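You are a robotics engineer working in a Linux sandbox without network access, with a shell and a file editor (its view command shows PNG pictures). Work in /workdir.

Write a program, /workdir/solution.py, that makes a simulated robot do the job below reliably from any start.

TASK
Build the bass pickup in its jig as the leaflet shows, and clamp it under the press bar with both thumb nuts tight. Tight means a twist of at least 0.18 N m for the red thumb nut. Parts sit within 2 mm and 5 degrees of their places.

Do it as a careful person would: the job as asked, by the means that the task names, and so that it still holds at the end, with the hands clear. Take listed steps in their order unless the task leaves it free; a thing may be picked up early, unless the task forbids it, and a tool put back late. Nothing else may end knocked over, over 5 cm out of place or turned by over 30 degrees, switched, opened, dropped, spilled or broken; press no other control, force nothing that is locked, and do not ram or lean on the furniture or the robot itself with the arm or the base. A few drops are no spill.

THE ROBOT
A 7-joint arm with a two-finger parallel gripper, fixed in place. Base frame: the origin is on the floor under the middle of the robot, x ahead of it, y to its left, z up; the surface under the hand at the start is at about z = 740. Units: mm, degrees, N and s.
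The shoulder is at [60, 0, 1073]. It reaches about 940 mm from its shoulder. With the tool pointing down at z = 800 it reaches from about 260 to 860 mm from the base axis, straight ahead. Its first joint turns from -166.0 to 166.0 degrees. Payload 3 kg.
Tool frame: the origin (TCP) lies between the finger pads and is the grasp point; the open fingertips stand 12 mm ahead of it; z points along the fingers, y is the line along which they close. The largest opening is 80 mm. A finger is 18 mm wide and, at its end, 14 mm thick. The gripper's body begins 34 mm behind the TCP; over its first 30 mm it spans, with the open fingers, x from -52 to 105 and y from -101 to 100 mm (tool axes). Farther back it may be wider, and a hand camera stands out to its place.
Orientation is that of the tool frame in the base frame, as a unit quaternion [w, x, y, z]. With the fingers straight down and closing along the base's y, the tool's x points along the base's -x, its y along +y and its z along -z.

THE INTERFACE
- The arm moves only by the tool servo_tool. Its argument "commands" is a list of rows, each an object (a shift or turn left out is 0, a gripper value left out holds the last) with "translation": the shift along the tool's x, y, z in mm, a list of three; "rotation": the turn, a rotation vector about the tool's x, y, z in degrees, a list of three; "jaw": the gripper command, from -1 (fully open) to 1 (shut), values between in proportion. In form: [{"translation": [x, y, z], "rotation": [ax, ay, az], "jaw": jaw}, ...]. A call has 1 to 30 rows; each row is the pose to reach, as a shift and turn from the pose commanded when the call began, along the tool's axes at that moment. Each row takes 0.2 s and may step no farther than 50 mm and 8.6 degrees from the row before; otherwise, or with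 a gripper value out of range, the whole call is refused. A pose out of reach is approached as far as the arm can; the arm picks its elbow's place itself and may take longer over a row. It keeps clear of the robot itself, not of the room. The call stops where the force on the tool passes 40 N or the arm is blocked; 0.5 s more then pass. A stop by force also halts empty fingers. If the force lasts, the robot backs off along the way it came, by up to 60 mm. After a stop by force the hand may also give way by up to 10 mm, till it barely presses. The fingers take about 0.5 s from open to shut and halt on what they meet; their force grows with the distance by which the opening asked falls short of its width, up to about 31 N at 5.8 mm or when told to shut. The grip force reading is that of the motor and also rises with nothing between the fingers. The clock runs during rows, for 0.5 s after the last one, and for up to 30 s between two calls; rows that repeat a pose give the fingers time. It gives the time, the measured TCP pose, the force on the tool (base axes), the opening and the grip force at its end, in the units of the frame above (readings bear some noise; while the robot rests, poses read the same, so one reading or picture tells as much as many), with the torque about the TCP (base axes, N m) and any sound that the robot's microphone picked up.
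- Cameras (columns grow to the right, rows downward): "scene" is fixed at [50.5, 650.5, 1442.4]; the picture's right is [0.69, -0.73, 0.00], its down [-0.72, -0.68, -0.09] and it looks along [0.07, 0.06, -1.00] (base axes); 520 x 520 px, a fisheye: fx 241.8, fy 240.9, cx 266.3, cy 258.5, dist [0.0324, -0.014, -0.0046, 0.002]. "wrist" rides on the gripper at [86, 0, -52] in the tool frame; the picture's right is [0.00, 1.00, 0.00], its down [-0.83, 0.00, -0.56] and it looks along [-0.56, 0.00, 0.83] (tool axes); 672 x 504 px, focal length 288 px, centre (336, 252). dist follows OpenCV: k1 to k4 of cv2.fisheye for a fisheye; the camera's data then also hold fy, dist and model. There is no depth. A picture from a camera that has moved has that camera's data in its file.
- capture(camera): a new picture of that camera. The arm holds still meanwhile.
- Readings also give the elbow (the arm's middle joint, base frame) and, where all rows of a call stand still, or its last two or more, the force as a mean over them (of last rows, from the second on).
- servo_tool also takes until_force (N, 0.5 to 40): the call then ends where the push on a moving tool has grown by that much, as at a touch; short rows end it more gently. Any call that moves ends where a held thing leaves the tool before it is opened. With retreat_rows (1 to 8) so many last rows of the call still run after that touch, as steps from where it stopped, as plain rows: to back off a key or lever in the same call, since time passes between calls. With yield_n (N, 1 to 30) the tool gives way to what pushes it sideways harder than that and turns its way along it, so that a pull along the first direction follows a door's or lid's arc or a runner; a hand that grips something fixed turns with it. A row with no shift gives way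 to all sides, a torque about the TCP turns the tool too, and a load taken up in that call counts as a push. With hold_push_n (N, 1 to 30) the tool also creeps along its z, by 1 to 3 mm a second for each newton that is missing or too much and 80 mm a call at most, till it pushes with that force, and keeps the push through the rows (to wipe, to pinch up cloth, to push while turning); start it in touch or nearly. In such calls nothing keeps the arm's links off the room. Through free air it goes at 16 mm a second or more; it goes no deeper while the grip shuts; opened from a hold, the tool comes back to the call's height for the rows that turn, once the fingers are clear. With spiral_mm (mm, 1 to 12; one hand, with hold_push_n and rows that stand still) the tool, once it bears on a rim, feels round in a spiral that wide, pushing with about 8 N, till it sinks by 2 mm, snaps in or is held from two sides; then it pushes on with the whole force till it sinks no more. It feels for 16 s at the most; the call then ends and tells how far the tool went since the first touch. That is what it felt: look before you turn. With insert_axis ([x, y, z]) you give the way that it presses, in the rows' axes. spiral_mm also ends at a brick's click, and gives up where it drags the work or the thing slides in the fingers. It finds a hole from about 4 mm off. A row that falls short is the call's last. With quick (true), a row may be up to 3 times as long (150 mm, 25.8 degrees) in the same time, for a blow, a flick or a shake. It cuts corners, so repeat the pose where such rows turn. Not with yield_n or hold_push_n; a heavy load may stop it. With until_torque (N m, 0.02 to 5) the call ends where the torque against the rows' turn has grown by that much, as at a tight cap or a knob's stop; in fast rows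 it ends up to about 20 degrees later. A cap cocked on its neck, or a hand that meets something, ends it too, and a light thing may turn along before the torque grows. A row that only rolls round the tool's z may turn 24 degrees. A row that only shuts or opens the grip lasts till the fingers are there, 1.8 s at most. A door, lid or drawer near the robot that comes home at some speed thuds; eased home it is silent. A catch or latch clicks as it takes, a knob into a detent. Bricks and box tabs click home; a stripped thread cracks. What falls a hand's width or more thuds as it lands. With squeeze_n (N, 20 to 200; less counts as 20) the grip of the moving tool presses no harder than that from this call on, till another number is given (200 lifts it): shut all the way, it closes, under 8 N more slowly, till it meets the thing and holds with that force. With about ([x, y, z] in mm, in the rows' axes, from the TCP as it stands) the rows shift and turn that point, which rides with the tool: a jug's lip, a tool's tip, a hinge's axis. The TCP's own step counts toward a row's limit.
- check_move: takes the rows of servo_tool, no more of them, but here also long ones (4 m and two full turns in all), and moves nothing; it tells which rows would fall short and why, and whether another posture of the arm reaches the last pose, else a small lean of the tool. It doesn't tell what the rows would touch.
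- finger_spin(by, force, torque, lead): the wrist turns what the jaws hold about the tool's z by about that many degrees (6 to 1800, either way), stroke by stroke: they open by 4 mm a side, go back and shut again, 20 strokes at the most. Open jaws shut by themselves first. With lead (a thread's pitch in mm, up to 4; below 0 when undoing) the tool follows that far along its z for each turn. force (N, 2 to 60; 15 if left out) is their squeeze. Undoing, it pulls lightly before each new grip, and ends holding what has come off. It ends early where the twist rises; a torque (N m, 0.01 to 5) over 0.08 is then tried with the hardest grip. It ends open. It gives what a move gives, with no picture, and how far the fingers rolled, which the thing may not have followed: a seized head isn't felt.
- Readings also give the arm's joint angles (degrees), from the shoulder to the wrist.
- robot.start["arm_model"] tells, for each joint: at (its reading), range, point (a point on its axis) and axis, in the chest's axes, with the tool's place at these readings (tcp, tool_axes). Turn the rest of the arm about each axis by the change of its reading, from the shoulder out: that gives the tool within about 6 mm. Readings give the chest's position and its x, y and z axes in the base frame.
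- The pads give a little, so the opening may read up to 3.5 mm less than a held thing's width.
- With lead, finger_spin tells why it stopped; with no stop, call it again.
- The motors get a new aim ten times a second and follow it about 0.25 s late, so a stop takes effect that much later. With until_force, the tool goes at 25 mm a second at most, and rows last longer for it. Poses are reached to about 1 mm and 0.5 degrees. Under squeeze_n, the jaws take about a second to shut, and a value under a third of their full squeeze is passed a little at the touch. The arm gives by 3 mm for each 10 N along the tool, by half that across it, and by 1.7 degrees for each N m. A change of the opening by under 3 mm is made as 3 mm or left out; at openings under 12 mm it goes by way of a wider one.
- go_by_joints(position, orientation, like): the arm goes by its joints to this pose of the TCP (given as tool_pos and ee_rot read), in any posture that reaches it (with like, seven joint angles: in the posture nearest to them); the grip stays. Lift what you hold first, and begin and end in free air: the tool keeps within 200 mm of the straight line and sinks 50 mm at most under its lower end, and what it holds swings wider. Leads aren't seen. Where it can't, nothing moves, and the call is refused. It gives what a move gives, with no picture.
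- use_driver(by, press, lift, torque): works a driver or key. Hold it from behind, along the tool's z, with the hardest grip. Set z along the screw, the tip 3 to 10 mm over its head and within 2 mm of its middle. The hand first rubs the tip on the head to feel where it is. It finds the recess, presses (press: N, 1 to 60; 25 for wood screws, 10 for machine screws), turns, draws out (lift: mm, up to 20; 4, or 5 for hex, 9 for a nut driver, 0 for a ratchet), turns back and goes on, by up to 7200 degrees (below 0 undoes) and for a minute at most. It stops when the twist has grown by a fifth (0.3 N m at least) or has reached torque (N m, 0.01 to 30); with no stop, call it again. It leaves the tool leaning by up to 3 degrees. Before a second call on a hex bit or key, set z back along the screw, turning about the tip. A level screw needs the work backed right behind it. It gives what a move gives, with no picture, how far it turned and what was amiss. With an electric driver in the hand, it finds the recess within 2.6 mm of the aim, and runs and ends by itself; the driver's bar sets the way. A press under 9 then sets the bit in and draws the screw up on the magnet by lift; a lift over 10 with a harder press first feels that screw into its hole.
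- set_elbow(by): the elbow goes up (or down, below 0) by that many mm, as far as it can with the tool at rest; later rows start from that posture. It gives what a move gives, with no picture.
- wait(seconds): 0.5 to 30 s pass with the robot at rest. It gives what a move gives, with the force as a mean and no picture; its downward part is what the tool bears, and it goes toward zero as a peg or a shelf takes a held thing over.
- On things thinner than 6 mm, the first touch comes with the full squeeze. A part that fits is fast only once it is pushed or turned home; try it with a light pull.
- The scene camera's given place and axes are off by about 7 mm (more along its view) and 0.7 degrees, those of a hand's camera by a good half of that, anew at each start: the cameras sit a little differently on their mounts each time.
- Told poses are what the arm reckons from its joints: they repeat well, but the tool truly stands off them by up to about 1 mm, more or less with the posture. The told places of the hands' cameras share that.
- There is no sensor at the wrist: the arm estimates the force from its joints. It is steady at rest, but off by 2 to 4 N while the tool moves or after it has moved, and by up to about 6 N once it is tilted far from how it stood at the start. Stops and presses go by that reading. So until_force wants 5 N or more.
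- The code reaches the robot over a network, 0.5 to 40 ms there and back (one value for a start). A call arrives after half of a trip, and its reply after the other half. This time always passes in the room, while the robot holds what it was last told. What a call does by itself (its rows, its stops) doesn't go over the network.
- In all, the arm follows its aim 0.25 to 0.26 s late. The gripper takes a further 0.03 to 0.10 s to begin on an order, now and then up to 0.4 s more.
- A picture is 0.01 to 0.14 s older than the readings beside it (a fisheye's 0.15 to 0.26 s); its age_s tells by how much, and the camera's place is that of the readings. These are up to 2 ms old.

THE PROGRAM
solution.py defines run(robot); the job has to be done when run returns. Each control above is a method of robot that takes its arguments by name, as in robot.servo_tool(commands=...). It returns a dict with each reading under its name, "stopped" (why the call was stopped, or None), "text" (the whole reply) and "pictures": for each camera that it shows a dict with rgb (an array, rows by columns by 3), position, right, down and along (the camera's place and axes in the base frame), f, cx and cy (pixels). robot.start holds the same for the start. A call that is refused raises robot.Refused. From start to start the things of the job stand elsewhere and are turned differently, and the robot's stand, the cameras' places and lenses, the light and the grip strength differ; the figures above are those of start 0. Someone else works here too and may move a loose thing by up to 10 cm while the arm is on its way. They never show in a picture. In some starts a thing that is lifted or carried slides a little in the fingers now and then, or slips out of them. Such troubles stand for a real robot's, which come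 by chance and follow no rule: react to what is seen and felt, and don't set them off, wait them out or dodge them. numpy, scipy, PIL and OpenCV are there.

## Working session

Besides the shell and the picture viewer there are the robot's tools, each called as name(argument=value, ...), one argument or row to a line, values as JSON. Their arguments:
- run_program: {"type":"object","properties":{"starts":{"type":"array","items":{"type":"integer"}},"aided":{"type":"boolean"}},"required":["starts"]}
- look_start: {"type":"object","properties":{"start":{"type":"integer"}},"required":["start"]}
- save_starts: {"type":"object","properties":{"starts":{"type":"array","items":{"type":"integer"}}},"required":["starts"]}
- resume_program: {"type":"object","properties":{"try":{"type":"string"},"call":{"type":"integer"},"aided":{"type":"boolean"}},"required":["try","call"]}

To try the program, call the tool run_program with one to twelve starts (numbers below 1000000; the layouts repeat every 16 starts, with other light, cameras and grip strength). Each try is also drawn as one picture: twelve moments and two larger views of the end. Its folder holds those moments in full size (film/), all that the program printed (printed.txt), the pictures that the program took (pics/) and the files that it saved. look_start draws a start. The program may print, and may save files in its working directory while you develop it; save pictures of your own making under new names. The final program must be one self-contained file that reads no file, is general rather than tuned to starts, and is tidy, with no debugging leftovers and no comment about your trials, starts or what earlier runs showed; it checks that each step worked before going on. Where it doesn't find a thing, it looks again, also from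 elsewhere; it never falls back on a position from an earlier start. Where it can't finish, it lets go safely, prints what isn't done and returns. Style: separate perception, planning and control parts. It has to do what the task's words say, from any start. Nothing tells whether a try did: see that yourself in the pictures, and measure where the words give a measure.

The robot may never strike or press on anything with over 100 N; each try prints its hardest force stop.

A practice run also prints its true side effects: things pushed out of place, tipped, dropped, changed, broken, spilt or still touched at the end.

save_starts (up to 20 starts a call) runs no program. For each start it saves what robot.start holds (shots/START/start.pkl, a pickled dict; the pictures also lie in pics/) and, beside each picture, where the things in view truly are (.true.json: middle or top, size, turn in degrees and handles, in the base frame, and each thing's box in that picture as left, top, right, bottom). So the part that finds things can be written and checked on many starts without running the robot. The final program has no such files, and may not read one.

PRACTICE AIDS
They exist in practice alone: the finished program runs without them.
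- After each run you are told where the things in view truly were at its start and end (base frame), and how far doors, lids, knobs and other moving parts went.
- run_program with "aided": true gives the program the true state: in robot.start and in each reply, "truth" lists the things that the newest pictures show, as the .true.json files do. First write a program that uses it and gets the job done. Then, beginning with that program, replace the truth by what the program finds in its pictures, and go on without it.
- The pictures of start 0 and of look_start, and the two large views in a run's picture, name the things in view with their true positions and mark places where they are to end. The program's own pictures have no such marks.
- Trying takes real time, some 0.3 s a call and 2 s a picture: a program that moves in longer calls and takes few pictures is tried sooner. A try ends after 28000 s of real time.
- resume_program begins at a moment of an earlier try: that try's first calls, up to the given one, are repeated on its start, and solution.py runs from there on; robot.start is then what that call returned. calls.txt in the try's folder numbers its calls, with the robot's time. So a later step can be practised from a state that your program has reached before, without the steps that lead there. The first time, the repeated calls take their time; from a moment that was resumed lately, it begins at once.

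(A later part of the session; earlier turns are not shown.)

```bash
cd /workdir && cat src/10_fit.py src/20_find.py
```

```text
# ======================================================================================================================
# Perception
# ======================================================================================================================

CAMERA_MOUNT = frame((86.0, 0.0, -52.5), np.array([[0, 1, 0], [-0.8272, 0, -0.5619], [-0.5619, 0, 0.8272]]).T)
MOUNT_SPREAD = np.array([4, 4, 7, 0.6, 0.6, 0.6])
PROFILE_STEP = 0.5                # pixels between the samples across an edge


class Camera:
    """The wrist camera's place on the tool. All views share it, so a better estimate serves older views too."""

    def __init__(self):
        self.mount = CAMERA_MOUNT.copy()


class View:
    """A wrist picture with the state of the hand that took it."""

    def __init__(self, picture, tool, opening, camera):
        self.image = np.asarray(picture['rgb'], np.float32)
        self.focal = picture['f']
        self.centre = np.array([picture['cx'], picture['cy']]) - 0.5
        self.tool, self.opening, self.camera = tool, opening, camera

    @property
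    def eye(self):
        return self.tool @ self.camera.mount

    def project(self, points):
        local = apply(inverse(self.eye), points)
        return local[..., :2] / np.maximum(local[..., 2:], 1e-3) * self.focal + self.centre

    def on_plane(self, pixels, z):
        """Where the rays through these pixels reach the height z."""
        pixels = np.asarray(pixels, float)
        rays = np.concatenate([(pixels - self.centre) / self.focal, np.ones_like(pixels[..., :1])], -1)
        rays = rays @ self.eye[:3, :3].T
        return self.eye[:3, 3] + rays * (z - self.eye[2, 3]) / np.minimum(rays[..., 2:], -1e-3)

    def sample(self, pixels, image=None, smooth=cv2.INTER_LINEAR):
        grid = np.asarray(pixels, np.float32)
        image = self.image if image is None else image
        if grid.ndim == 2:
            return self.sample(grid[None], image, smooth)[0]
        return cv2.remap(image, grid[..., 0], grid[..., 1], smooth, borderMode=cv2.BORDER_REPLICATE)

    def shows(self, points, solids=(), margin=0.6):
        """Which points lie inside the picture, hidden neither by the hand nor by the given solids."""
        pixels = self.project(points)
        seen = np.all((pixels > 4) & (pixels < np.array(self.image.shape[1::-1]) - 5), axis=-1)
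        hand = [(self.tool, part) for part in finger_boxes(self.opening) + HAND_BOXES[:1]]
        for pose, (low, high) in hand + list(solids):
            to_box = inverse(pose)
            start = apply(to_box, self.eye[:3, 3])
            rays = apply(to_box, points) - start + 1e-9
            a, b = (low - margin - start) / rays, (high + margin - start) / rays
            enter, leave = np.minimum(a, b).max(-1), np.maximum(a, b).min(-1)
            seen &= (enter > leave) | (enter > 1) | (leave < 0)
        return seen


def visible_edges(shape, eye, focal):
    """Edge points of a shape seen from eye (in the shape's frame): places, directions, outward sides, contrasts."""
    found = []

    def add(xy, z, along, outward, contrast):
        count = len(xy)
        found.append(np.c_[xy, np.broadcast_to(z, count), np.broadcast_to(along, (count, 3)),
                           np.broadcast_to(outward, (count, 2)), np.zeros(count), np.tile(contrast, (count, 1))])

    for wall in shape.walls:
        if len(wall.xy):
            along = np.c_[-wall.outward[:, 1], wall.outward[:, 0], np.zeros(len(wall.xy))]
            ahead = ((eye[:2] - wall.xy) * wall.outward).sum(1)
            facing = ahead > 0
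            wide = ahead * (wall.z1 - wall.z0) * focal / (eye @ eye) > 2.5
            for z, face_seen in ((wall.z1, eye[2] > wall.z1), (wall.z0, eye[2] < wall.z0))[wall.capped:]:
                if wall.z0 == wall.z1:
                    add(wall.xy, z, along, wall.outward, wall.contrast)
                    break
                outline = facing != face_seen
                add(wall.xy[outline], z, along[outline], wall.outward[outline], wall.contrast)
                if face_seen and wall.crease:
                    add(wall.xy[wide], z, along[wide], wall.outward[wide], UNKNOWN)
        if wall.circle:
            middle, radius = np.array(wall.circle[:2]), wall.circle[2]
            away = np.linalg.norm(eye[:2] - middle)
            count = min(10, int((wall.z1 - wall.z0) * away * focal / (eye @ eye) / 2))
            if away > radius and count:
                heights = wall.z0 + (wall.z1 - wall.z0) * (np.arange(count) + 0.5) / count
                bearing = math.degrees(math.atan2(*(eye[:2] - middle)[::-1]))
                for side in SIDES:
                    outward = heading(bearing + side * math.degrees(math.acos(radius / away)))[:2]
                    add(np.tile(middle + radius * outward, (count, 1)), heights, (0, 0, 1), outward, wall.contrast)
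    return np.hsplit(np.vstack(found), 4)


class Edges:
    """The edge points of a thing in one view, and how strong an edge the picture has near each of them."""

    def __init__(self, view, shape, pose, solids):
        self.view = view
        points, along, outward, contrast = visible_edges(shape, apply(inverse(pose), view.eye[:3, 3]), view.focal)
        seen = view.shows(apply(pose, points), solids)
        self.share = seen.mean()
        self.points, self.contrast = points[seen], contrast[seen]
        self.pixels = self.at(pose)
        self.along = unit(self.at(pose, 0.1 * along[seen]) - self.pixels)
        across = self.along[:, ::-1] * [1, -1]
        facing_out = ((self.at(pose, 0.1 * outward[seen]) - self.pixels) * across).sum(1) > 0
        self.across = np.where(facing_out[:, None], across, -across)
        self.slope = np.stack([self.offsets(nudged(pose, 0.01 * axis)) / 0.01 for axis in np.eye(6)], 1)
        self.scale = view.focal / distance(view.eye, pose)

    def at(self, pose, beside=0.0):
        return self.view.project(apply(pose, self.points + beside))

    def offsets(self, pose):
        """How far each point moves across its edge, in pixels, when the thing is at that pose."""
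        return ((self.at(pose) - self.pixels) * self.across).sum(1)

    def strengths(self, reach):
        """The edge strength for each point at offsets from -reach to reach samples."""
        steps = np.arange(-reach - 4, reach + 5) * PROFILE_STEP
        line = self.pixels[:, None] + steps[:, None] * self.across[:, None]
        profile = sum(self.view.sample(line + side * self.along[:, None], smooth=cv2.INTER_CUBIC) for side in (-1, 0, 1))
        fall = -ndimage.gaussian_filter1d(profile / 3, 1.3, axis=1, order=1)[:, 4:-4] / PROFILE_STEP
        signed = np.maximum((fall * self.contrast[:, None]).sum(2), 0)
        return np.where(self.contrast.any(1)[:, None], signed, np.linalg.norm(fall, axis=2) / math.sqrt(3))


def saturated(strength):
    """Edge strength mapped to 0..1, so that a faint clear edge counts nearly as much as a glaring one."""
    return strength ** 2 / (strength ** 2 + 4.0 ** 2)


def nearest_peaks(strength, expected, width):
    """For each profile, the offset (pixels) and strength of its most likely edge near the expected offset."""
    offsets = (np.arange(strength.shape[1]) - strength.shape[1] // 2) * PROFILE_STEP
    left, middle, right = strength[:, :-2], strength[:, 1:-1], strength[:, 2:]
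    peaks = np.where((middle >= left) & (middle > right), middle, 0)
    best = np.argmax(np.sqrt(peaks) * np.exp(-0.5 * ((offsets[1:-1] - expected[:, None]) / width) ** 2), axis=1)
    rows = np.arange(len(best))
    a, b, c = left[rows, best], middle[rows, best], right[rows, best]
    fraction = np.clip(0.5 * (a - c) / np.minimum(a - 2 * b + c, -1e-6), -0.5, 0.5)
    return offsets[best + 1] + fraction * PROFILE_STEP, peaks[rows, best]


def search_step(edges, spread):
    """The step, within about three spreads, that lays the most points on edges: an annealed random search."""
    slope = np.vstack([e.slope for e in edges]) * spread / PROFILE_STEP
    typical = np.linalg.norm(slope, axis=1)
    reach = int(min(3 * typical.max(), 160)) + 6
    strength = saturated(np.vstack([e.strengths(reach) for e in edges]))
    strength -= 0.5 * ndimage.uniform_filter1d(strength, 15, axis=1)
    rows = np.arange(len(slope))
    random = np.random.default_rng(0)
    best = np.zeros((1, 6))
    for size in (1.2, 0.4, 0.15, 0.06):
        tries = np.vstack([best, best[random.integers(len(best), size=1500)] + size * random.normal(size=(1500, 6))])
        blurred = ndimage.gaussian_filter1d(strength, 0.5 + 0.12 * size * np.median(typical), axis=1)
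        columns = np.clip(np.rint(tries @ slope.T).astype(int) + reach, 0, 2 * reach)
        score = blurred[rows, columns].mean(1) - 0.002 * (tries ** 2).sum(1)
        best = tries[np.argsort(-score)[:30]]
    return best[0] * spread


@dataclass
class Fit:
    pose: np.ndarray
    quality: float = 0.0          # the share of the visible edge points that lie on an edge of the picture
    share: float = 0.0            # the share of the edge points that are visible
    matches: list = field(default_factory=list)


def fit_pose(shape, guess, views, spread, solids=(), search=True):
    """Fits a shape to the edges in the views. spread tells how far the guess may be off along its six axes."""
    spread = np.maximum(np.array(spread, float), 1e-3)
    pose, fit = guess, Fit(guess)
    for width in ((None,) if search else ()) + (1.6, 1.1):
        edges = [e for e in (Edges(view, shape, pose, solids) for view in views) if len(e.points) >= 8]
        if not edges:
            return Fit(guess)
        if width is None:
            pose = nudged(pose, search_step(edges, spread))
            continue
        slope = np.vstack([e.slope for e in edges])
        strength = np.vstack([e.strengths(9) for e in edges])
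        rough = np.concatenate([np.full(len(e.points), shape.roughness * e.scale) for e in edges])
        drift, step = step_between(guess, pose), np.zeros(6)
        for _ in range(4):
            offset, peak = nearest_peaks(strength, slope @ step, width + rough[:, None])
            tolerance = 0.4 * width + rough
            weight = saturated(peak) / (1 + ((offset - slope @ step) / tolerance) ** 2) ** 2 / (0.8 + rough) ** 2
            step = np.linalg.solve(slope.T * weight @ slope + np.diag(spread ** -2),
                                   slope.T @ (weight * offset) - drift / spread ** 2)
        pose = nudged(pose, step)
        agree = saturated(peak) * (np.abs(offset - slope @ step) < 0.7 + 1.5 * rough)
        cuts = np.cumsum([len(e.points) for e in edges])[:-1]
        fit = Fit(pose, float(agree.mean()), max(e.share for e in edges),
                  list(zip(edges, np.split(offset, cuts), np.split(weight, cuts))))
    return fit


MAP_PITCH = 2                     # mm between the cells of an edge map
CLEAR_ROWS = 325                  # the fingers hide nothing above this row of a picture
SIGHT = 480.0                     # farther from the camera, small things are too coarse to tell


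def edge_map(views, area, z, contrast):
    """The edges at height z within area (two corners), from all views together.

    Each cell holds the direction of the change toward contrast, and the doubled direction of any change. Edges at
    other heights fall on different cells in different views, and so fade.
    """
    low, high = np.floor(area[0]), np.floor(area[1])
    size = (high - low).astype(int) // MAP_PITCH * MAP_PITCH
    total = np.zeros((size[1], size[0], 5), np.float32)
    for view in views:
        first = np.clip(view.eye[:2, 3] - SIGHT - low, 0, size).astype(int)
        last = np.clip(view.eye[:2, 3] + SIGHT - low, 0, size).astype(int)
        if np.any(last - first < 8):
            continue
        x, y = np.meshgrid(*(np.arange(a, b, dtype=np.float32) for a, b in zip(first, last)))
        to_eye = (inverse(view.eye) @ shift(*low, z)).astype(np.float32)
        right, down, depth = (row[0] * x + row[1] * y + row[3] for row in to_eye[:3])
        away = np.sqrt(right ** 2 + down ** 2 + depth ** 2)
        u, v = (a / np.maximum(depth, 1) * view.focal + float(c) for a, c in zip((right, down), view.centre))
        weight = (u > 3) & (u < view.image.shape[1] - 4) & (v > 3) & (v < CLEAR_ROWS) & (away < SIGHT)
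        weight = weight * np.minimum(250 / away, 1.3) ** 4
        top = np.log(cv2.GaussianBlur(view.sample(np.dstack([u, v])), (0, 0), 0.8) + 25)
        gx, gy = cv2.Sobel(top, -1, 1, 0, scale=1 / 8), cv2.Sobel(top, -1, 0, 1, scale=1 / 8)
        sx, sy = gx @ np.float32(contrast), gy @ np.float32(contrast)
        xx, yy, xy = (gx * gx) @ np.ones(3, np.float32), (gy * gy) @ np.ones(3, np.float32), (gx * gy) @ np.ones(3, np.float32)
        signed, doubled = weight / np.sqrt(sx * sx + sy * sy + 0.06 ** 2), weight / (xx + yy + 0.05 ** 2)
        total[first[1]:last[1], first[0]:last[0]] += np.dstack([sx * signed, sy * signed, (xx - yy) * doubled, 2 * xy * doubled, weight])
    return cv2.resize(total[..., :4] / (total[..., 4:] + 0.03), tuple(size // MAP_PITCH), interpolation=cv2.INTER_AREA), low


def top_pattern(walls, yaw, half):
    """What the upper borders of the walls look like in an edge map."""
    pattern = np.zeros((2 * half + 1, 2 * half + 1, 4), np.float32)
    axes = turn(z=yaw)[:2, :2]
    for wall in walls:
        spots, (nx, ny) = wall.xy @ axes.T / MAP_PITCH + half, axes @ wall.outward.T
        zero = np.zeros_like(nx)
        values = np.c_[-nx, -ny, zero, zero] if any(wall.contrast) else np.c_[zero, zero, nx * nx - ny * ny, 2 * nx * ny]
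        for corner in itertools.product((0, 1), repeat=2):
            cells = np.floor(spots).astype(int) + corner
            np.add.at(pattern, (cells[:, 1], cells[:, 0]), values * np.prod(1 - np.abs(spots - cells), axis=1)[:, None])
    return pattern / sum(len(wall.xy) for wall in walls)


def likely_poses(shape, views, area, foot_z, count, contrast=BRIGHTER, yaws=(0, 180)):
    """The level poses in the area at which the shape's top matches the views best."""
    walls = [wall for wall in shape.walls if len(wall.xy) and not wall.capped]
    radius = max(np.linalg.norm(wall.xy, axis=1).max() for wall in walls)
    half = int(radius / MAP_PITCH) + 2
    top_z = foot_z + np.average([wall.z1 for wall in walls], weights=[len(wall.xy) for wall in walls])
    edges, low = edge_map(views, area + np.array([[-1], [1]]) * half * MAP_PITCH, top_z, contrast)
    best, best_yaw = -1.0, 0.0
    for yaw in np.arange(*yaws, 360 if shape.round else math.degrees(4 / radius)):
        score = cv2.matchTemplate(edges, top_pattern(walls, yaw, half), cv2.TM_CCORR)
        best, best_yaw = np.maximum(best, score), np.where(score > best, yaw, best_yaw)
    rows, columns = np.nonzero((best == ndimage.maximum_filter(best, 7)) & (best > 0.08))
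    order = np.argsort(-best[rows, columns])[:count]
    return [(float(best[r, c]), level(*(low + (np.array([c, r]) + half + 0.25) * MAP_PITCH), foot_z, best_yaw[r, c]))
            for r, c in zip(rows[order], columns[order])]


def best_views(views, shape, pose, count, solids=()):
    """The nearest views that show a good part of this thing's top."""
    spots = apply(pose, corners(slab(*0.7 * shape.half, shape.height, shape.height)))
    showing = [view for view in views if distance(view.eye, pose) < SIGHT and view.shows(spots, solids).mean() >= 0.5]
    return sorted(showing, key=lambda view: distance(view.eye, pose))[:count]


def square(point, half):
    return np.array([point[:2] - half, point[:2] + half])


def fit_jig(view, near=None):
    """The jig as one view shows it, told by its blue fence, or None."""
    area = square(view.on_plane((view.centre[0], CLEAR_ROWS / 2), TABLE_Z), 280) if near is None else square(near[:3, 3], 30)
    for score, pose in likely_poses(JIG, [view], area, TABLE_Z + JIG_HEIGHT, 1, contrast=(-0.7, 0, 0.7)):
        fit = fit_pose(JIG, pose, [view], (2, 2, 6, 0.5, 0.5, 2), Thing(JIG, pose).solids()[2:])
        if score > 0.25 and fit.quality > 0.75 and fit.share > 0.6:
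            return fit
    return None


def calibrate(camera, views, jig):
    """Finds the camera's true place on the tool from views of the jig from several sides. Gives the jig's pose."""
    fits = [fit_jig(view, jig) for view in views]
    jig = level(*jig[:2, 3], TABLE_Z + JIG_HEIGHT, yaw_of(jig))
    for _ in range(2):
        fits = [fit for fit in fits if fit and fit.quality > 0.75]
        if len(fits) < 4:
            return None
        start, mount = jig, camera.mount

        def misfit(steps):
            camera.mount = nudged(mount, steps[6:])
            pose = nudged(start, steps[:6])
            seen = []
            for fit in fits:
                edges, offset, weight = fit.matches[0]
                found = edges.pixels + offset[:, None] * edges.across
                moved = edges.at(facing_like(pose, fit.pose))
                seen.append(0.15 * np.sqrt(weight) * ((moved - found) * edges.across).sum(1))
            expected = np.r_[pose[2, :2] / 0.001, (pose[2, 3] - TABLE_Z - JIG_HEIGHT) / 0.8,
                             step_between(CAMERA_MOUNT, camera.mount) / MOUNT_SPREAD]
            return np.concatenate(seen + [expected])

        steps = np.zeros(12)
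        for _ in range(4):
            now = misfit(steps)
            slope = np.stack([(misfit(steps + 0.01 * axis) - now) / 0.01 for axis in np.eye(12)], 1)
            steps -= np.linalg.lstsq(slope, now, rcond=None)[0]
        misfit(steps)
        jig = nudged(start, steps[:6])
        fits = [fit_pose(JIG, jig, [view], (1, 1, 1, 0.3, 0.3, 0.4), Thing(JIG, jig).solids()[2:]) for view in views]
    return level(*jig[:3, 3], yaw_of(jig))


def find_leaflet(views, jig, table_z):
    """The leaflet that leans back behind the jig, told by its long white lower edge, or None."""
    facing = facing_like(jig, turn(z=bearing_of(jig) - 90))
    yaws = yaw_of(facing) + np.array([-25, 25])
    for score, foot in likely_poses(LEAFLET_FOOT, views, square(apply(facing, (0, 170, 0)), 190), table_z + 4, 1, yaws=yaws):
        if score > 0.2:
            pose, near = foot @ LEAFLET_SLOPE, best_views(views, LEAFLET_FOOT, foot, 6)
            pose = fit_pose(LEAFLET, pose, near, (1, 2, 2, 0.5, 0.3, 0.6)).pose
            along = np.arange(-420.0, 421.0, 4.0)
            margin = apply(pose, [(x, 6, 0) for x in along])
            white = sum(view.shows(margin) * np.sign(view.sample(view.project(margin)).min(1) - 135) for view in views)
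            middle = along[np.argmax(ndimage.uniform_filter1d(np.tanh(white / 2), 105, mode='constant'))]
            return Thing(LEAFLET, fit_pose(LEAFLET, pose @ shift(middle), near, (4, 1, 1, 0.5, 0.3, 0.4)).pose)
    return None


def colours(shape, pose, view, solids=()):
    """Colours on a thing's top and on the table round it, or None where too little of them shows."""
    (half_x, half_y), rim = shape.half, shape.walls[0]
    grid = np.array(list(itertools.product(np.linspace(-0.8, 0.8, 15), np.linspace(-0.7, 0.7, 7)))) * [half_x, half_y]
    if shape.round:
        grid = grid[np.linalg.norm(grid, axis=1) < 0.75 * half_x]
    for wall in shape.walls[1:]:
        if wall.z0 == wall.z1 and any(wall.contrast):
            grid = grid[np.ptp(wall.xy[:, 0]) / 2 + 1.5 < np.linalg.norm(grid - wall.xy.mean(0), axis=1)]
    top = apply(pose, np.c_[grid, np.full(len(grid), rim.z1)])
    ring = np.array([heading(angle) for angle in range(0, 360, 8)])
    ring = apply(pose, ring / np.abs(ring).max(1, keepdims=True) * [half_x + 9, half_y + 9, 0])
    top, ring = top[view.shows(top, solids)], ring[view.shows(ring, list(solids) + Thing(shape, pose).solids(), 1.5)]
    if len(top) < 0.4 * len(grid) or len(ring) < 10:
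        return None
    return view.sample(view.project(top)), view.sample(view.project(ring))
```

```bash
cd /workdir && cat src/25_things.py src/30_reach.py
```

```text
@dataclass
class Appearance:
    """One way in which a kind of thing shows from afar."""
    shape: Shape
    tint: tuple                   # ranges of its top's brightness, redness and yellowness, as log ratios to the bench
    outline: Shape = None         # what stands for it in the search, where that is not its own shape
    within: np.ndarray = field(default_factory=shift)   # its pose in the frame of that outline


APPEARANCES = [Appearance(HOLDER, ((0.4, 1.2), (0.05, 0.3), (0.15, 0.45))),
               Appearance(COVER, ((0.5, 1.6), (-0.12, 0.12), (-0.1, 0.25))),
               Appearance(BAR, ((-0.3, 0.7), (0.15, 0.6), (0.05, 0.4))),
               Appearance(PLATE, ((0.1, 1.6), (-0.15, 0.3), (0.1, 0.9))),
               Appearance(REST, ((0.3, 1.0), (0.05, 0.3), (0.15, 0.45))),
               Appearance(NUT, ((-0.4, 0.8), (0.4, 1.5), (-0.1, 0.3))),
               Appearance(COIL, ((-0.8, 0.4), (-0.1, 0.12), (-0.1, 0.12))),
               Appearance(MAGNET, ((0.1, 1.6), (-0.1, 0.1), (-0.1, 0.12)), STANDING_MAGNET),
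               Appearance(MAGNET, ((0.1, 1.6), (-0.1, 0.1), (-0.1, 0.12)), LYING_MAGNET, shift(-9.5, 0, 4.75) @ turn(y=90))]
STOCK = {HOLDER: 1, REST: 1, PLATE: 1, COIL: 2, MAGNET: 8, COVER: 1, BAR: 1, NUT: 2}
BENCH_AREA = np.array([[-100.0, -620.0], [1020.0, 940.0]])


def has_tint(shape, tint, pose, views, solids):
    """Whether the top of a thing at this pose has that tint."""
    samples = [found for found in (colours(shape, pose, view, solids) for view in views) if found]
    if not samples:
        return False
    red, green, blue = np.median([np.log(np.median(top, 0) + 10) - np.log(np.median(ring, 0) + 10)
                                  for top, ring in samples], axis=0)
    return all(low < value < high for value, (low, high) in zip(((red + green + blue) / 3, red - green, green - blue), tint))


def resting_spread(shape, pose, spread):
    """How far a thing at rest may be off along its six axes, if it may be off by spread along the bench."""
    if tilt_of(pose) > 80:
        return 0.3, spread, spread, 3 * spread, 0, 0
    if tilt_of(pose) > 3:
        return spread, spread, 1, 1.5, 1, 0 if shape.round else spread
    return spread, spread, 0.3, 0, 0, 0 if shape.round else spread


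def fit_resting(shape, guess, views, solids):
    """Fits a thing that lies flat on the bench or, where that fits much better, propped up on something."""
    flat = fit_pose(shape, guess, views, resting_spread(shape, guess, 1.5), solids)
    if shape.round or shape not in PARTS or flat.quality > 0.8:
        return flat
    fits = []
    for way in (heading(angle)[:2] for angle in range(0, 360, 45)):
        raised = guess @ shift(z=7) @ turn(*way * math.degrees(7 / (np.abs(way) @ shape.half[::-1])))
        fit = fit_pose(shape, raised, views, (2, 2, 2, 3, 2, 2), solids)
        heights = apply(fit.pose, corners(slab(*shape.half, 0, 0)))[:, 2] - guess[2, 3]
        if abs(heights.min()) < 2.5 and np.ptp(heights) > 8:
            fits.append(fit)
    best = max(fits, key=lambda fit: fit.quality, default=flat)
    return best if best.quality > flat.quality + 0.15 else flat


def has_room(thing, others):
    """Whether the core of the thing lies outside all the others."""
    core = [(thing.pose, slab(*thing.shape.half / 2, 0.5, thing.shape.height))]
    return Room(core).clearance(Room(solids_of(others))) > 0


def find_things(appearance, views, area, foot_z, others, count):
    """Up to count things of this appearance in the area, the clearest first, none of them inside one of the others."""
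    found, outline = [], appearance.outline or appearance.shape
    for score, guess in likely_poses(outline, views, area, foot_z, 3 * count + 20):
        if score < 0.25 or len(found) == count:
            break
        solids = solids_of(others + found)
        near = best_views(views, outline, guess, 3, solids)
        if has_tint(outline, appearance.tint, guess, near, solids):
            fit = fit_resting(outline, guess, near, solids)
            thing = Thing(appearance.shape, fit.pose @ appearance.within)
            thing.score, thing.q = score, fit.quality
            if fit.quality > 0.35 and has_room(thing, others + found):
                found.append(thing)
    return found


class Bench:
    """What is known of the things on the bench."""

    def __init__(self, jig, leaflet):
        self.jig = Thing(JIG, facing_like(jig, turn(z=bearing_of(jig) + 45)))
        self.table_z = jig[2, 3] - JIG_HEIGHT
        self.fixed, self.built, self.loose = [self.jig, leaflet], [], []

    def things(self, without=None):
        return [thing for thing in self.fixed + self.built + self.loose if thing is not without]

    def lying_about(self, shape):
        return [thing for thing in self.loose if thing.shape is shape]

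    def missing(self, shape):
        return STOCK[shape] - sum(thing.shape is shape for thing in self.things())

    def outline(self):
        """A polygon that is sure to lie on the bench, since things stand at all its corners."""
        feet = [apply(thing.pose, corners(thing.shape.boxes[0]))[:, :2] for thing in [self.jig] + self.loose]
        return cv2.convexHull(np.vstack(feet).astype(np.float32))

    def refit(self, thing, views, spread=2.0):
        """Sharpens a thing's pose from these views. Tells whether they show it there."""
        shape, solids = thing.shape, solids_of(self.things(thing))
        near = best_views(views, shape, thing.pose, 3, solids)
        fit = fit_pose(shape, thing.pose, near, resting_spread(shape, thing.pose, spread), solids)
        if fit.quality > 0.4:
            thing.pose = fit.pose
        return fit.quality > 0.4

    def update(self, views, area):
        """Finds the loose things in the area anew, as far as the views show it."""
        shown = [thing for thing in self.loose if np.all((thing.pose[:2, 3] > area[0]) & (thing.pose[:2, 3] < area[1]))
                 and best_views(views, thing.shape, thing.pose, 1)]
        self.loose = [thing for thing in self.loose if thing not in shown]
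        for appearance in APPEARANCES:
            if self.missing(appearance.shape):
                self.loose += find_things(appearance, views, area, self.table_z, self.things(), self.missing(appearance.shape))
        for thing in shown:
            if self.missing(thing.shape) and has_room(thing, self.things()) and self.refit(thing, views, 1.0):
                self.loose.append(thing)


# ======================================================================================================================
# Planning
# ======================================================================================================================

SHOULDER = np.array([60.0, 0.0, 1073.0])
UPPER_ARM, FOREARM, ELBOW_OFFSET = 316.0, 384.0, 82.5
WRIST_BEHIND, WRIST_ASIDE = 207.0, 88.0
POINT_DOWN = turn(y=180)
ROW_SHIFT, ROW_TURN = 40.0, 7.5   # the longest steps that a row is given


def pointing_down(position, yaw=0.0, lean=0.0):
    """A tool pose. The camera looks toward yaw; lean swings the fingers that way too."""
    return level(*position, yaw) @ turn(y=-lean) @ POINT_DOWN


def looking_at(point, yaw, lean, away):
    """The tool pose that has this point in the middle of the picture, that far from the camera."""
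    tool = pointing_down((0, 0, 0), yaw, lean)
    return shift(*(point - apply(tool @ CAMERA_MOUNT, (0, 0, away)))) @ tool


def radius_of(pose):
    return math.dist(pose[:2, 3], SHOULDER[:2])


def bearing_of(pose):
    return math.degrees(math.atan2(pose[1, 3] - SHOULDER[1], pose[0, 3] - SHOULDER[0]))


def around_base(bearing, radius, z):
    return np.r_[SHOULDER[:2], z] + radius * heading(bearing)


def arm_joints(tool, slack=2.0):
    """The joint angles for a tool pose with the elbow straight up, or None where the arm doesn't get there at ease."""
    upper, fore = math.hypot(UPPER_ARM, ELBOW_OFFSET), math.hypot(FOREARM, ELBOW_OFFSET)
    along, forearm = tool[:3, 2], turn(z=bearing_of(tool)) @ turn(y=90)
    for _ in range(6):
        x, y, z = along @ forearm[:3, :3]
        twist = math.atan(y / (x + math.copysign(0.01, x)))
        bend = math.atan2(x * math.cos(twist) + y * math.sin(twist), z)
        hand = forearm @ turn(z=math.degrees(twist)) @ turn(y=math.degrees(bend))
        wrist = tool[:3, 3] - WRIST_BEHIND * along + WRIST_ASIDE * hand[:3, 0] - SHOULDER
        span = min(max(math.hypot(*wrist), 100), upper + fore - 1e-6)
        swing, slope = math.atan2(wrist[1], wrist[0]), math.atan2(math.hypot(*wrist[:2]), wrist[2])
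        lift = slope - math.acos((upper ** 2 + span ** 2 - fore ** 2) / (2 * upper * span)) - math.asin(ELBOW_OFFSET / upper)
        dip = slope + math.acos((fore ** 2 + span ** 2 - upper ** 2) / (2 * fore * span)) + math.asin(ELBOW_OFFSET / fore)
        forearm = turn(z=math.degrees(swing)) @ turn(y=math.degrees(dip))
    joints = np.r_[np.degrees([swing, lift, 0, dip - lift, twist, bend]), wrap(yaw_of(inverse(hand) @ tool) + 45) - 45]
    at_ease = (span < upper + fore - slack and joints[1] < 96 and joints[3] < 171 and abs(joints[4]) < 65
               and -28 < joints[5] < 160 and -195 < joints[6] < 105)
    return joints if at_ease else None


def to_polar(tool):
    """A tool pose as the arm likes to move: bearing, radius, height, lean sideways, lean inward, spin."""
    local = turn(z=-bearing_of(tool)) @ tool @ POINT_DOWN
    lean = unit(np.cross([0, 0, 1], local[:3, 2])) * tilt_of(local)
    spin = yaw_of(turn(*-lean) @ local)
    return np.array([bearing_of(tool), radius_of(tool), tool[2, 3], lean[0], lean[1], wrap(spin - 45) + 45])


def from_polar(polar):
    return level(*around_base(*polar[:3]), polar[0]) @ turn(*polar[3:5]) @ turn(z=polar[5]) @ POINT_DOWN


def line(a, b, pace=ROW_SHIFT):
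    """Poses on the straight way from a to b, at most pace apart."""
    step = step_between(a, b)
    count = max(1, math.ceil(np.linalg.norm(step[:3]) / pace), math.ceil(np.linalg.norm(step[3:]) / ROW_TURN))
    return [nudged(a, step * k / count) for k in range(1, count + 1)]


def sweep(a, b, pace=ROW_SHIFT):
    """Poses on the way round the base from a to b, both in polar form."""
    change = b - a
    length = np.linalg.norm([math.radians(change[0]) * max(a[1], b[1]), change[1], change[2]])
    angle = abs(change[0] + change[5]) + np.linalg.norm(change[3:5]) + abs(change[0]) * 0.3
    count = math.ceil(max(length / pace, angle / ROW_TURN) - 1e-6)
    return [from_polar(a + change * k / count) for k in range(1, count + 1)]
```

```bash
cd /workdir && cat src/40_plan.py src/50_arm.py
```

```text
# How high above a part's foot the fingers end when it is taken to be fitted: low enough to hold it, high enough to
# set it in between its neighbours.
GRIP_HEIGHT = {PLATE: 0.6, COIL: 9.0, MAGNET: 11.0, COVER: 6.0, BAR: 3.0, NUT: 4.5}
LEANS = (0, 10, -10, 20, -20, 28, -28, 35, -35, 45, -45)
LEAST_GAP = 1.5
ROOMY = 9.0                       # a wider gap than this is no better
SAFE_HEIGHT = 27.0                # above the bench, a hand passes over any loose thing, wherever it has been put


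@dataclass
class Grasp:
    tool: np.ndarray              # in the part's frame
    opening: float


def finger_edge(point, yaw, lean):
    """The tool pose at which the lowest edge of the fingertips lies at this point."""
    return pointing_down(point, yaw, lean) @ shift(-9 * np.sign(lean), 0, -FINGERTIP)


def grip(shape, height, offset=0.0, lean=0.0, roll=0.0, spare=14.0):
    """A grasp across a part, at offset along it, whose fingers end at this height over its foot."""
    opening = 2 * shape.half[1] + spare
    tool = shift(offset) @ turn(x=roll) @ pointing_down((0, 0, 0), 0, lean) @ shift(z=6 - FINGERTIP)
    return Grasp(shift(z=height - lowest_point(hand_solids(tool, opening)[:2])) @ tool, opening)


@functools.cache
def fitting_grips(shape):
    """(drawback, grasp) pairs that are upright and near the middle, as fitting the part needs them."""
    return [(abs(x) + (14 - spare) / 2, grip(shape, GRIP_HEIGHT[shape], x, spare=spare))
            for x in (0, -3, 3) for spare in (14, 7)]


@functools.cache
def moving_grips(shape, propped):
    """(drawback, grasp) pairs that are good enough to carry the part elsewhere."""
    if shape is PLATE:
        heights, leans, rolls = (-1.5 if propped else GRIP_HEIGHT[PLATE],), (0,), (0,)
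    elif shape.round:
        heights, leans, rolls = (2.5, 7.0, shape.height - 5), LEANS, (0,)
    else:
        most = math.degrees((shape.height - 6) / (2 * shape.half[1] + 22))
        heights, leans, rolls = (1.5,), LEANS, (0, -most / 2, most / 2, -most, most)
    offsets = (0, -4, 4) if shape.round else np.linspace(-1, 1, 7) * min(shape.half[0] - 12, 50)
    choices = [(abs(x) / (1 if shape.round else 8) + abs(lean) / 4 + abs(roll) / 3 + (14 - spare) / 2 + height / 8,
                grip(shape, height, x, lean, roll, spare))
               for height, x, lean, roll, spare in itertools.product(heights, offsets, leans, rolls, (14, 7))]
    return [choice for choice in choices if apply(choice[1].tool, (0, 0, 6))[2] < max(shape.height + 1.5, 8)]


def as_gripped(shape, hold):
    """How a part comes to lie in the tool frame once the pads have squared and centred it."""
    up, across = hold[:3, 2], np.array([0.0, 1.0, 0.0])
    up = unit(up * [1, 0, 1])
    near = apply(hold, np.clip(apply(inverse(hold), (0, 0, 6)), 0, shape.height) * [0, 0, 1])
    foot = near - up * np.linalg.norm(near - hold[:3, 3])
    return frame(foot * [1, 0, 1], np.c_[np.cross(across, up), across, up])


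def fit_for_fitting(held):
    """Whether a part is held upright, near its middle and high enough to be set into its seat."""
    tool = inverse(held.pose)
    tips = apply(tool, (0, 0, FINGERTIP))
    return (tilt_of(tool @ POINT_DOWN) < 4 and abs(tips[0]) < 5.5
            and GRIP_HEIGHT[held.shape] - (1.2 if held.shape is PLATE else 2.5) < tips[2] < held.shape.height)


class Planner:
    """Plans moves among the things that stay where they are."""

    def __init__(self, things, table_z):
        self.things, self.table_z = things, table_z
        self.room = Room(solids_of(things))

    def leeway(self, tool, opening):
        """How clear the hand is at this pose, coming from above; below zero where it can't get there."""
        if arm_joints(tool) is None or arm_joints(shift(z=SAFE_HEIGHT) @ tool) is None:
            return -1.0
        hand = hand_solids(tool, opening)
        if lowest_point(hand[:2]) < self.table_z or lowest_point(hand[2:]) < self.table_z + 4:
            return -1.0
        return Room(hand).clearance(self.room, ROOMY)

    def best_grasp(self, thing, choices, least=LEAST_GAP):
        """Of these (drawback, grasp) pairs, each turned every way that the part allows, the roomiest, or None."""
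        yaws = range(0, 360, 15 if thing.shape.round and tilt_of(thing.pose) < 45 else 180)
        best, best_merit = None, -math.inf
        for drawback, grasp in sorted(choices, key=lambda choice: choice[0]):
            if best_merit >= ROOMY - drawback - 1:
                break
            for tool in (turn(z=yaw) @ grasp.tool for yaw in yaws):
                leeway = self.leeway(thing.pose @ tool, grasp.opening)
                merit = leeway - drawback - abs(to_polar(thing.pose @ tool)[5] - 70) / 150
                if leeway >= least and merit > best_merit:
                    best, best_merit = Grasp(tool, grasp.opening), merit
        return best

    def fitting_grasp(self, thing, least=LEAST_GAP):
        return self.best_grasp(thing, fitting_grips(thing.shape), least) if tilt_of(thing.pose) < 3 else None

    def moving_grasp(self, thing, least=LEAST_GAP):
        return self.best_grasp(thing, moving_grips(thing.shape, tilt_of(thing.pose) > 3), least)

    def lowest_hold(self, held, seat):
        """How high over its seat the held part is when the fingers can go no lower."""
        opening = 2 * held.shape.half[1] + 6
        return next(height for height in np.arange(0, 30, 0.25)
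                    if Room(hand_solids(shift(z=height) @ seat @ inverse(held.pose), opening)).clearance(self.room) > 0.5
                    or held.shape is PLATE)

    def route(self, start, goal, opening, load=(), pace=ROW_SHIFT):
        """Poses from start to goal: up, round the base and down. load is the solids held, in the tool frame."""
        solids = [(np.eye(4), part) for part in swept_hand(opening)] + list(load)

        def moving(tool):
            return [(tool @ pose, a_box) for pose, a_box in solids]

        def raised(tool, height, radius):
            polar = to_polar(tool)
            polar[2] += max(0, self.table_z + height - lowest_point(moving(tool)))
            return [polar, np.r_[polar[0], min(polar[1], radius), polar[2:]]]

        def free(tool):
            return lowest_point(moving(tool)) > self.table_z + SAFE_HEIGHT - 4 and Room(moving(tool)).clearance(self.room) > 5

        for radius, height in itertools.product((math.inf, 760, 700, 600, 500), (SAFE_HEIGHT + 2, 45, 75, 130)):
            leaving, arriving = raised(start, height, radius), raised(goal, height, radius)
            for upright in ((), (0,), (1,), (0, 1)):
                stops = [to_polar(start), *leaving, *arriving[::-1], to_polar(goal)]
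                for k in upright:
                    stops[2 + k] = stops[2 + k] * [1, 1, 1, 0, 0, 1]
                legs = [sweep(a, b, 12) for a, b in itertools.pairwise(stops)]
                if (all(arm_joints(tool, 0.5) is not None for leg in legs for tool in leg)
                        and all(free(tool) for leg in legs[1:-1] for tool in leg)):
                    return [tool for a, b in itertools.pairwise(stops) for tool in sweep(a, b, pace)]
        return None

    def free_place(self, thing, hold, outline):
        """A near pose within the outline at which the held part can be set down and taken again, or None."""
        tool, opening = thing.pose @ inverse(hold), 2 * thing.shape.half[1] + 10
        grid = [(x, y) for x in range(0, 900, 20) for y in range(-600, 900, 20)
                if cv2.pointPolygonTest(outline, (x, y), True) > 0.5 * thing.shape.half[0]]
        for x, y in sorted(grid, key=lambda spot: math.dist(spot, thing.pose[:2, 3])):
            spot = level(x, y, self.table_z)
            if not 400 < radius_of(spot) < 770 or Room([(spot, slab(30, 30, 0, 19))]).clearance(self.room) < 0:
                continue
            poses = [spot @ turn(z=yaw) for yaw in range(0, 360, 30)]
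            for pose in sorted(poses, key=lambda pose: np.linalg.norm(step_between(tool, pose @ inverse(hold))[3:])):
                pose = shift(z=max(0, self.table_z + 0.3 - lowest_point(hand_solids(pose @ inverse(hold), opening)))) @ pose
                placed = Thing(thing.shape, pose)
                if (self.leeway(pose @ inverse(hold), opening) > 6
                        and Room(placed.solids()).clearance(self.room) > 15 and self.fitting_grasp(placed, 8)):
                    return pose
        return None

    def slides(self, thing):
        """The ways along which a flat part can slide over the bench, as lists of shifts, the shortest first."""
        def gap(things, move):
            flat = Thing(thing.shape, level(*thing.pose[:2, 3] + move, self.table_z, yaw_of(thing.pose)))
            return Room(flat.solids()[:1]).clearance(things)

        room = Room(solids_of(other for other in self.things if gap(Room(other.solids()), 0) > -1))
        least = min(5.0, gap(room, 0) - 0.5)
        steps = [step for step in itertools.product((-8, 0, 8), repeat=2) if any(step)]
        queue, reached = [(0.0, [(0, 0)], None)], set()
        while queue:
            cost, way, last = heapq.heappop(queue)
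            if way[-1] not in reached and cost < 350:
                reached.add(way[-1])
                beside = gap(room, way[-1])
                if beside > least:
                    if gap(self.room, way[-1]) > 8:
                        yield np.array(way, float)
                    for step in steps:
                        more = math.hypot(*step) + max(0, 12 - beside) + 6 * (step != last)
                        heapq.heappush(queue, (cost + more, way + [(way[-1][0] + step[0], way[-1][1] + step[1])], step))

    def drag(self, thing):
        """Poses for the shut fingertips that slide a flat part to where it can be taken, or None."""
        ways = [way for way in self.slides(thing) if len(way) > 1]
        for grasp_at, farthest, some in ((self.fitting_grasp, 775, ways), (self.moving_grasp, 840, ways[:80])):
            for way in some:
                there = Thing(thing.shape, level(*thing.pose[:2, 3] + way[-1], self.table_z, yaw_of(thing.pose)))
                poses = radius_of(there.pose) < farthest and grasp_at(there, 5) and self.pressing(thing, way)
                if poses:
                    return poses
        return None

    def pressing(self, thing, way):
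        """Poses for the shut fingertips on a part's top as it slides that way, with the least lean, or None."""
        offsets = (0,) if thing.shape.round else np.array([0, -0.3, 0.3, -0.55, 0.55]) * thing.shape.half[0]
        for lean, x, yaw in itertools.product(LEANS, offsets, (0, 180, 45, -45, 135, 90)):
            points = apply(thing.pose, (x, 0, thing.shape.height)) + np.pad(way, ((0, 0), (0, 1)))
            poses = [finger_edge(point, bearing_of(thing.pose) + yaw, lean) for point in points]
            if all(self.leeway(shift(z=-1) @ tool, 0) > 2 for tool in poses):
                return poses
        return None


# ======================================================================================================================
# Control
# ======================================================================================================================

class Setback(Exception):
    """A step didn't work; it can be tried again after a look round."""


class Stuck(Exception):
    """The job can't go on."""


STILL = np.zeros(6)
TOUCH_FORCE = 6.0


class Arm:
    """Moves the hand and keeps its latest readings."""

    def __init__(self, robot):
        self.robot, self.camera = robot, Camera()
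        self.read(robot.start)

    def read(self, reply):
        w, x, y, z = reply['ee_rot']
        self.pose = frame(reply['tool_pos'], Rotation.from_quat([x, y, z, w]).as_matrix())
        self.opening, self.joints = reply['grip_width'], np.array(reply['joint angles'])
        self.force, self.torque = np.array(reply['contact_force']), np.array(reply['wrist_torque'])
        self.stopped, self.text = reply['stopped'], reply['text']

    def look(self):
        return View(self.robot.capture(camera='wrist')['pictures']['wrist'], self.pose, self.opening, self.camera)

    def send(self, steps, opening=None, **options):
        """One call, with rows given as steps from where the tool stands."""
        rows = [{'translation': step[:3].tolist(), 'rotation': step[3:].tolist()} for step in np.array(steps, float)]
        if opening is not None:
            for row in rows:
                row['jaw'] = float(np.clip(1 - opening / 40, -1, 1))
        self.read(self.robot.servo_tool(commands=rows, **options))

    def follow(self, poses, opening=None, **options):
        """Goes through the poses, a row for each. Tells whether the arm got to the last one."""
        for first in range(0, len(poses), 27):
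            part = poses[first:first + 27]
            part = line(self.pose, part[0], 48)[:-1][:3] + part
            self.send([step_between(self.pose, pose) for pose in part], opening, **options)
            if self.stopped or distance(self.pose, part[-1]) > 12:
                return False
        return True

    def move(self, poses, opening=None):
        """Goes through poses in free air."""
        if poses and not self.follow(poses + poses[-1:], opening):
            raise Setback(f'a move fell short ({self.stopped or "out of reach"})')

    def move_to(self, goal, opening=None, pace=20.0):
        self.move(line(self.pose, goal, pace), opening)

    def settle(self, goal, tolerance=0.5):
        for _ in range(2):
            if distance(self.pose, goal) > tolerance:
                self.move_to(goal)

    def lower(self, depth, pace=1.0, force=TOUCH_FORCE):
        """Goes straight down by depth, or until the hand meets something. Gives how far it is short."""
        goal = shift(z=-depth) @ self.pose
        self.follow(line(self.pose, goal, pace), until_force=force)
        return self.pose[2, 3] - goal[2, 3]

    def rise(self, height, opening=None, pace=10.0):
        self.move_to(shift(z=height) @ self.pose, opening, pace)

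    def set_opening(self, opening):
        self.send([STILL] * 3, opening)

    def downward(self):
        return (-self.pose[2, :3]).tolist()

    def feel_for_hole(self):
        self.send([STILL] * 2, hold_push_n=8, spiral_mm=3, insert_axis=self.downward())

    def slide(self, poses):
        """Goes through the poses while it presses down."""
        return self.follow(poses, hold_push_n=8, insert_axis=self.downward())

    def spin(self, torque):
        """Runs a nut down its thread for some turns. Tells whether its twist rose."""
        self.read(self.robot.finger_spin(by=1440, force=15, torque=torque, lead=1.0))
        return self.stopped is not None

    def raise_elbow(self):
        """Puts the elbow back up, as planning takes it to be."""
        if abs(self.joints[2]) > 15:
            self.read(self.robot.set_elbow(by=300))
```

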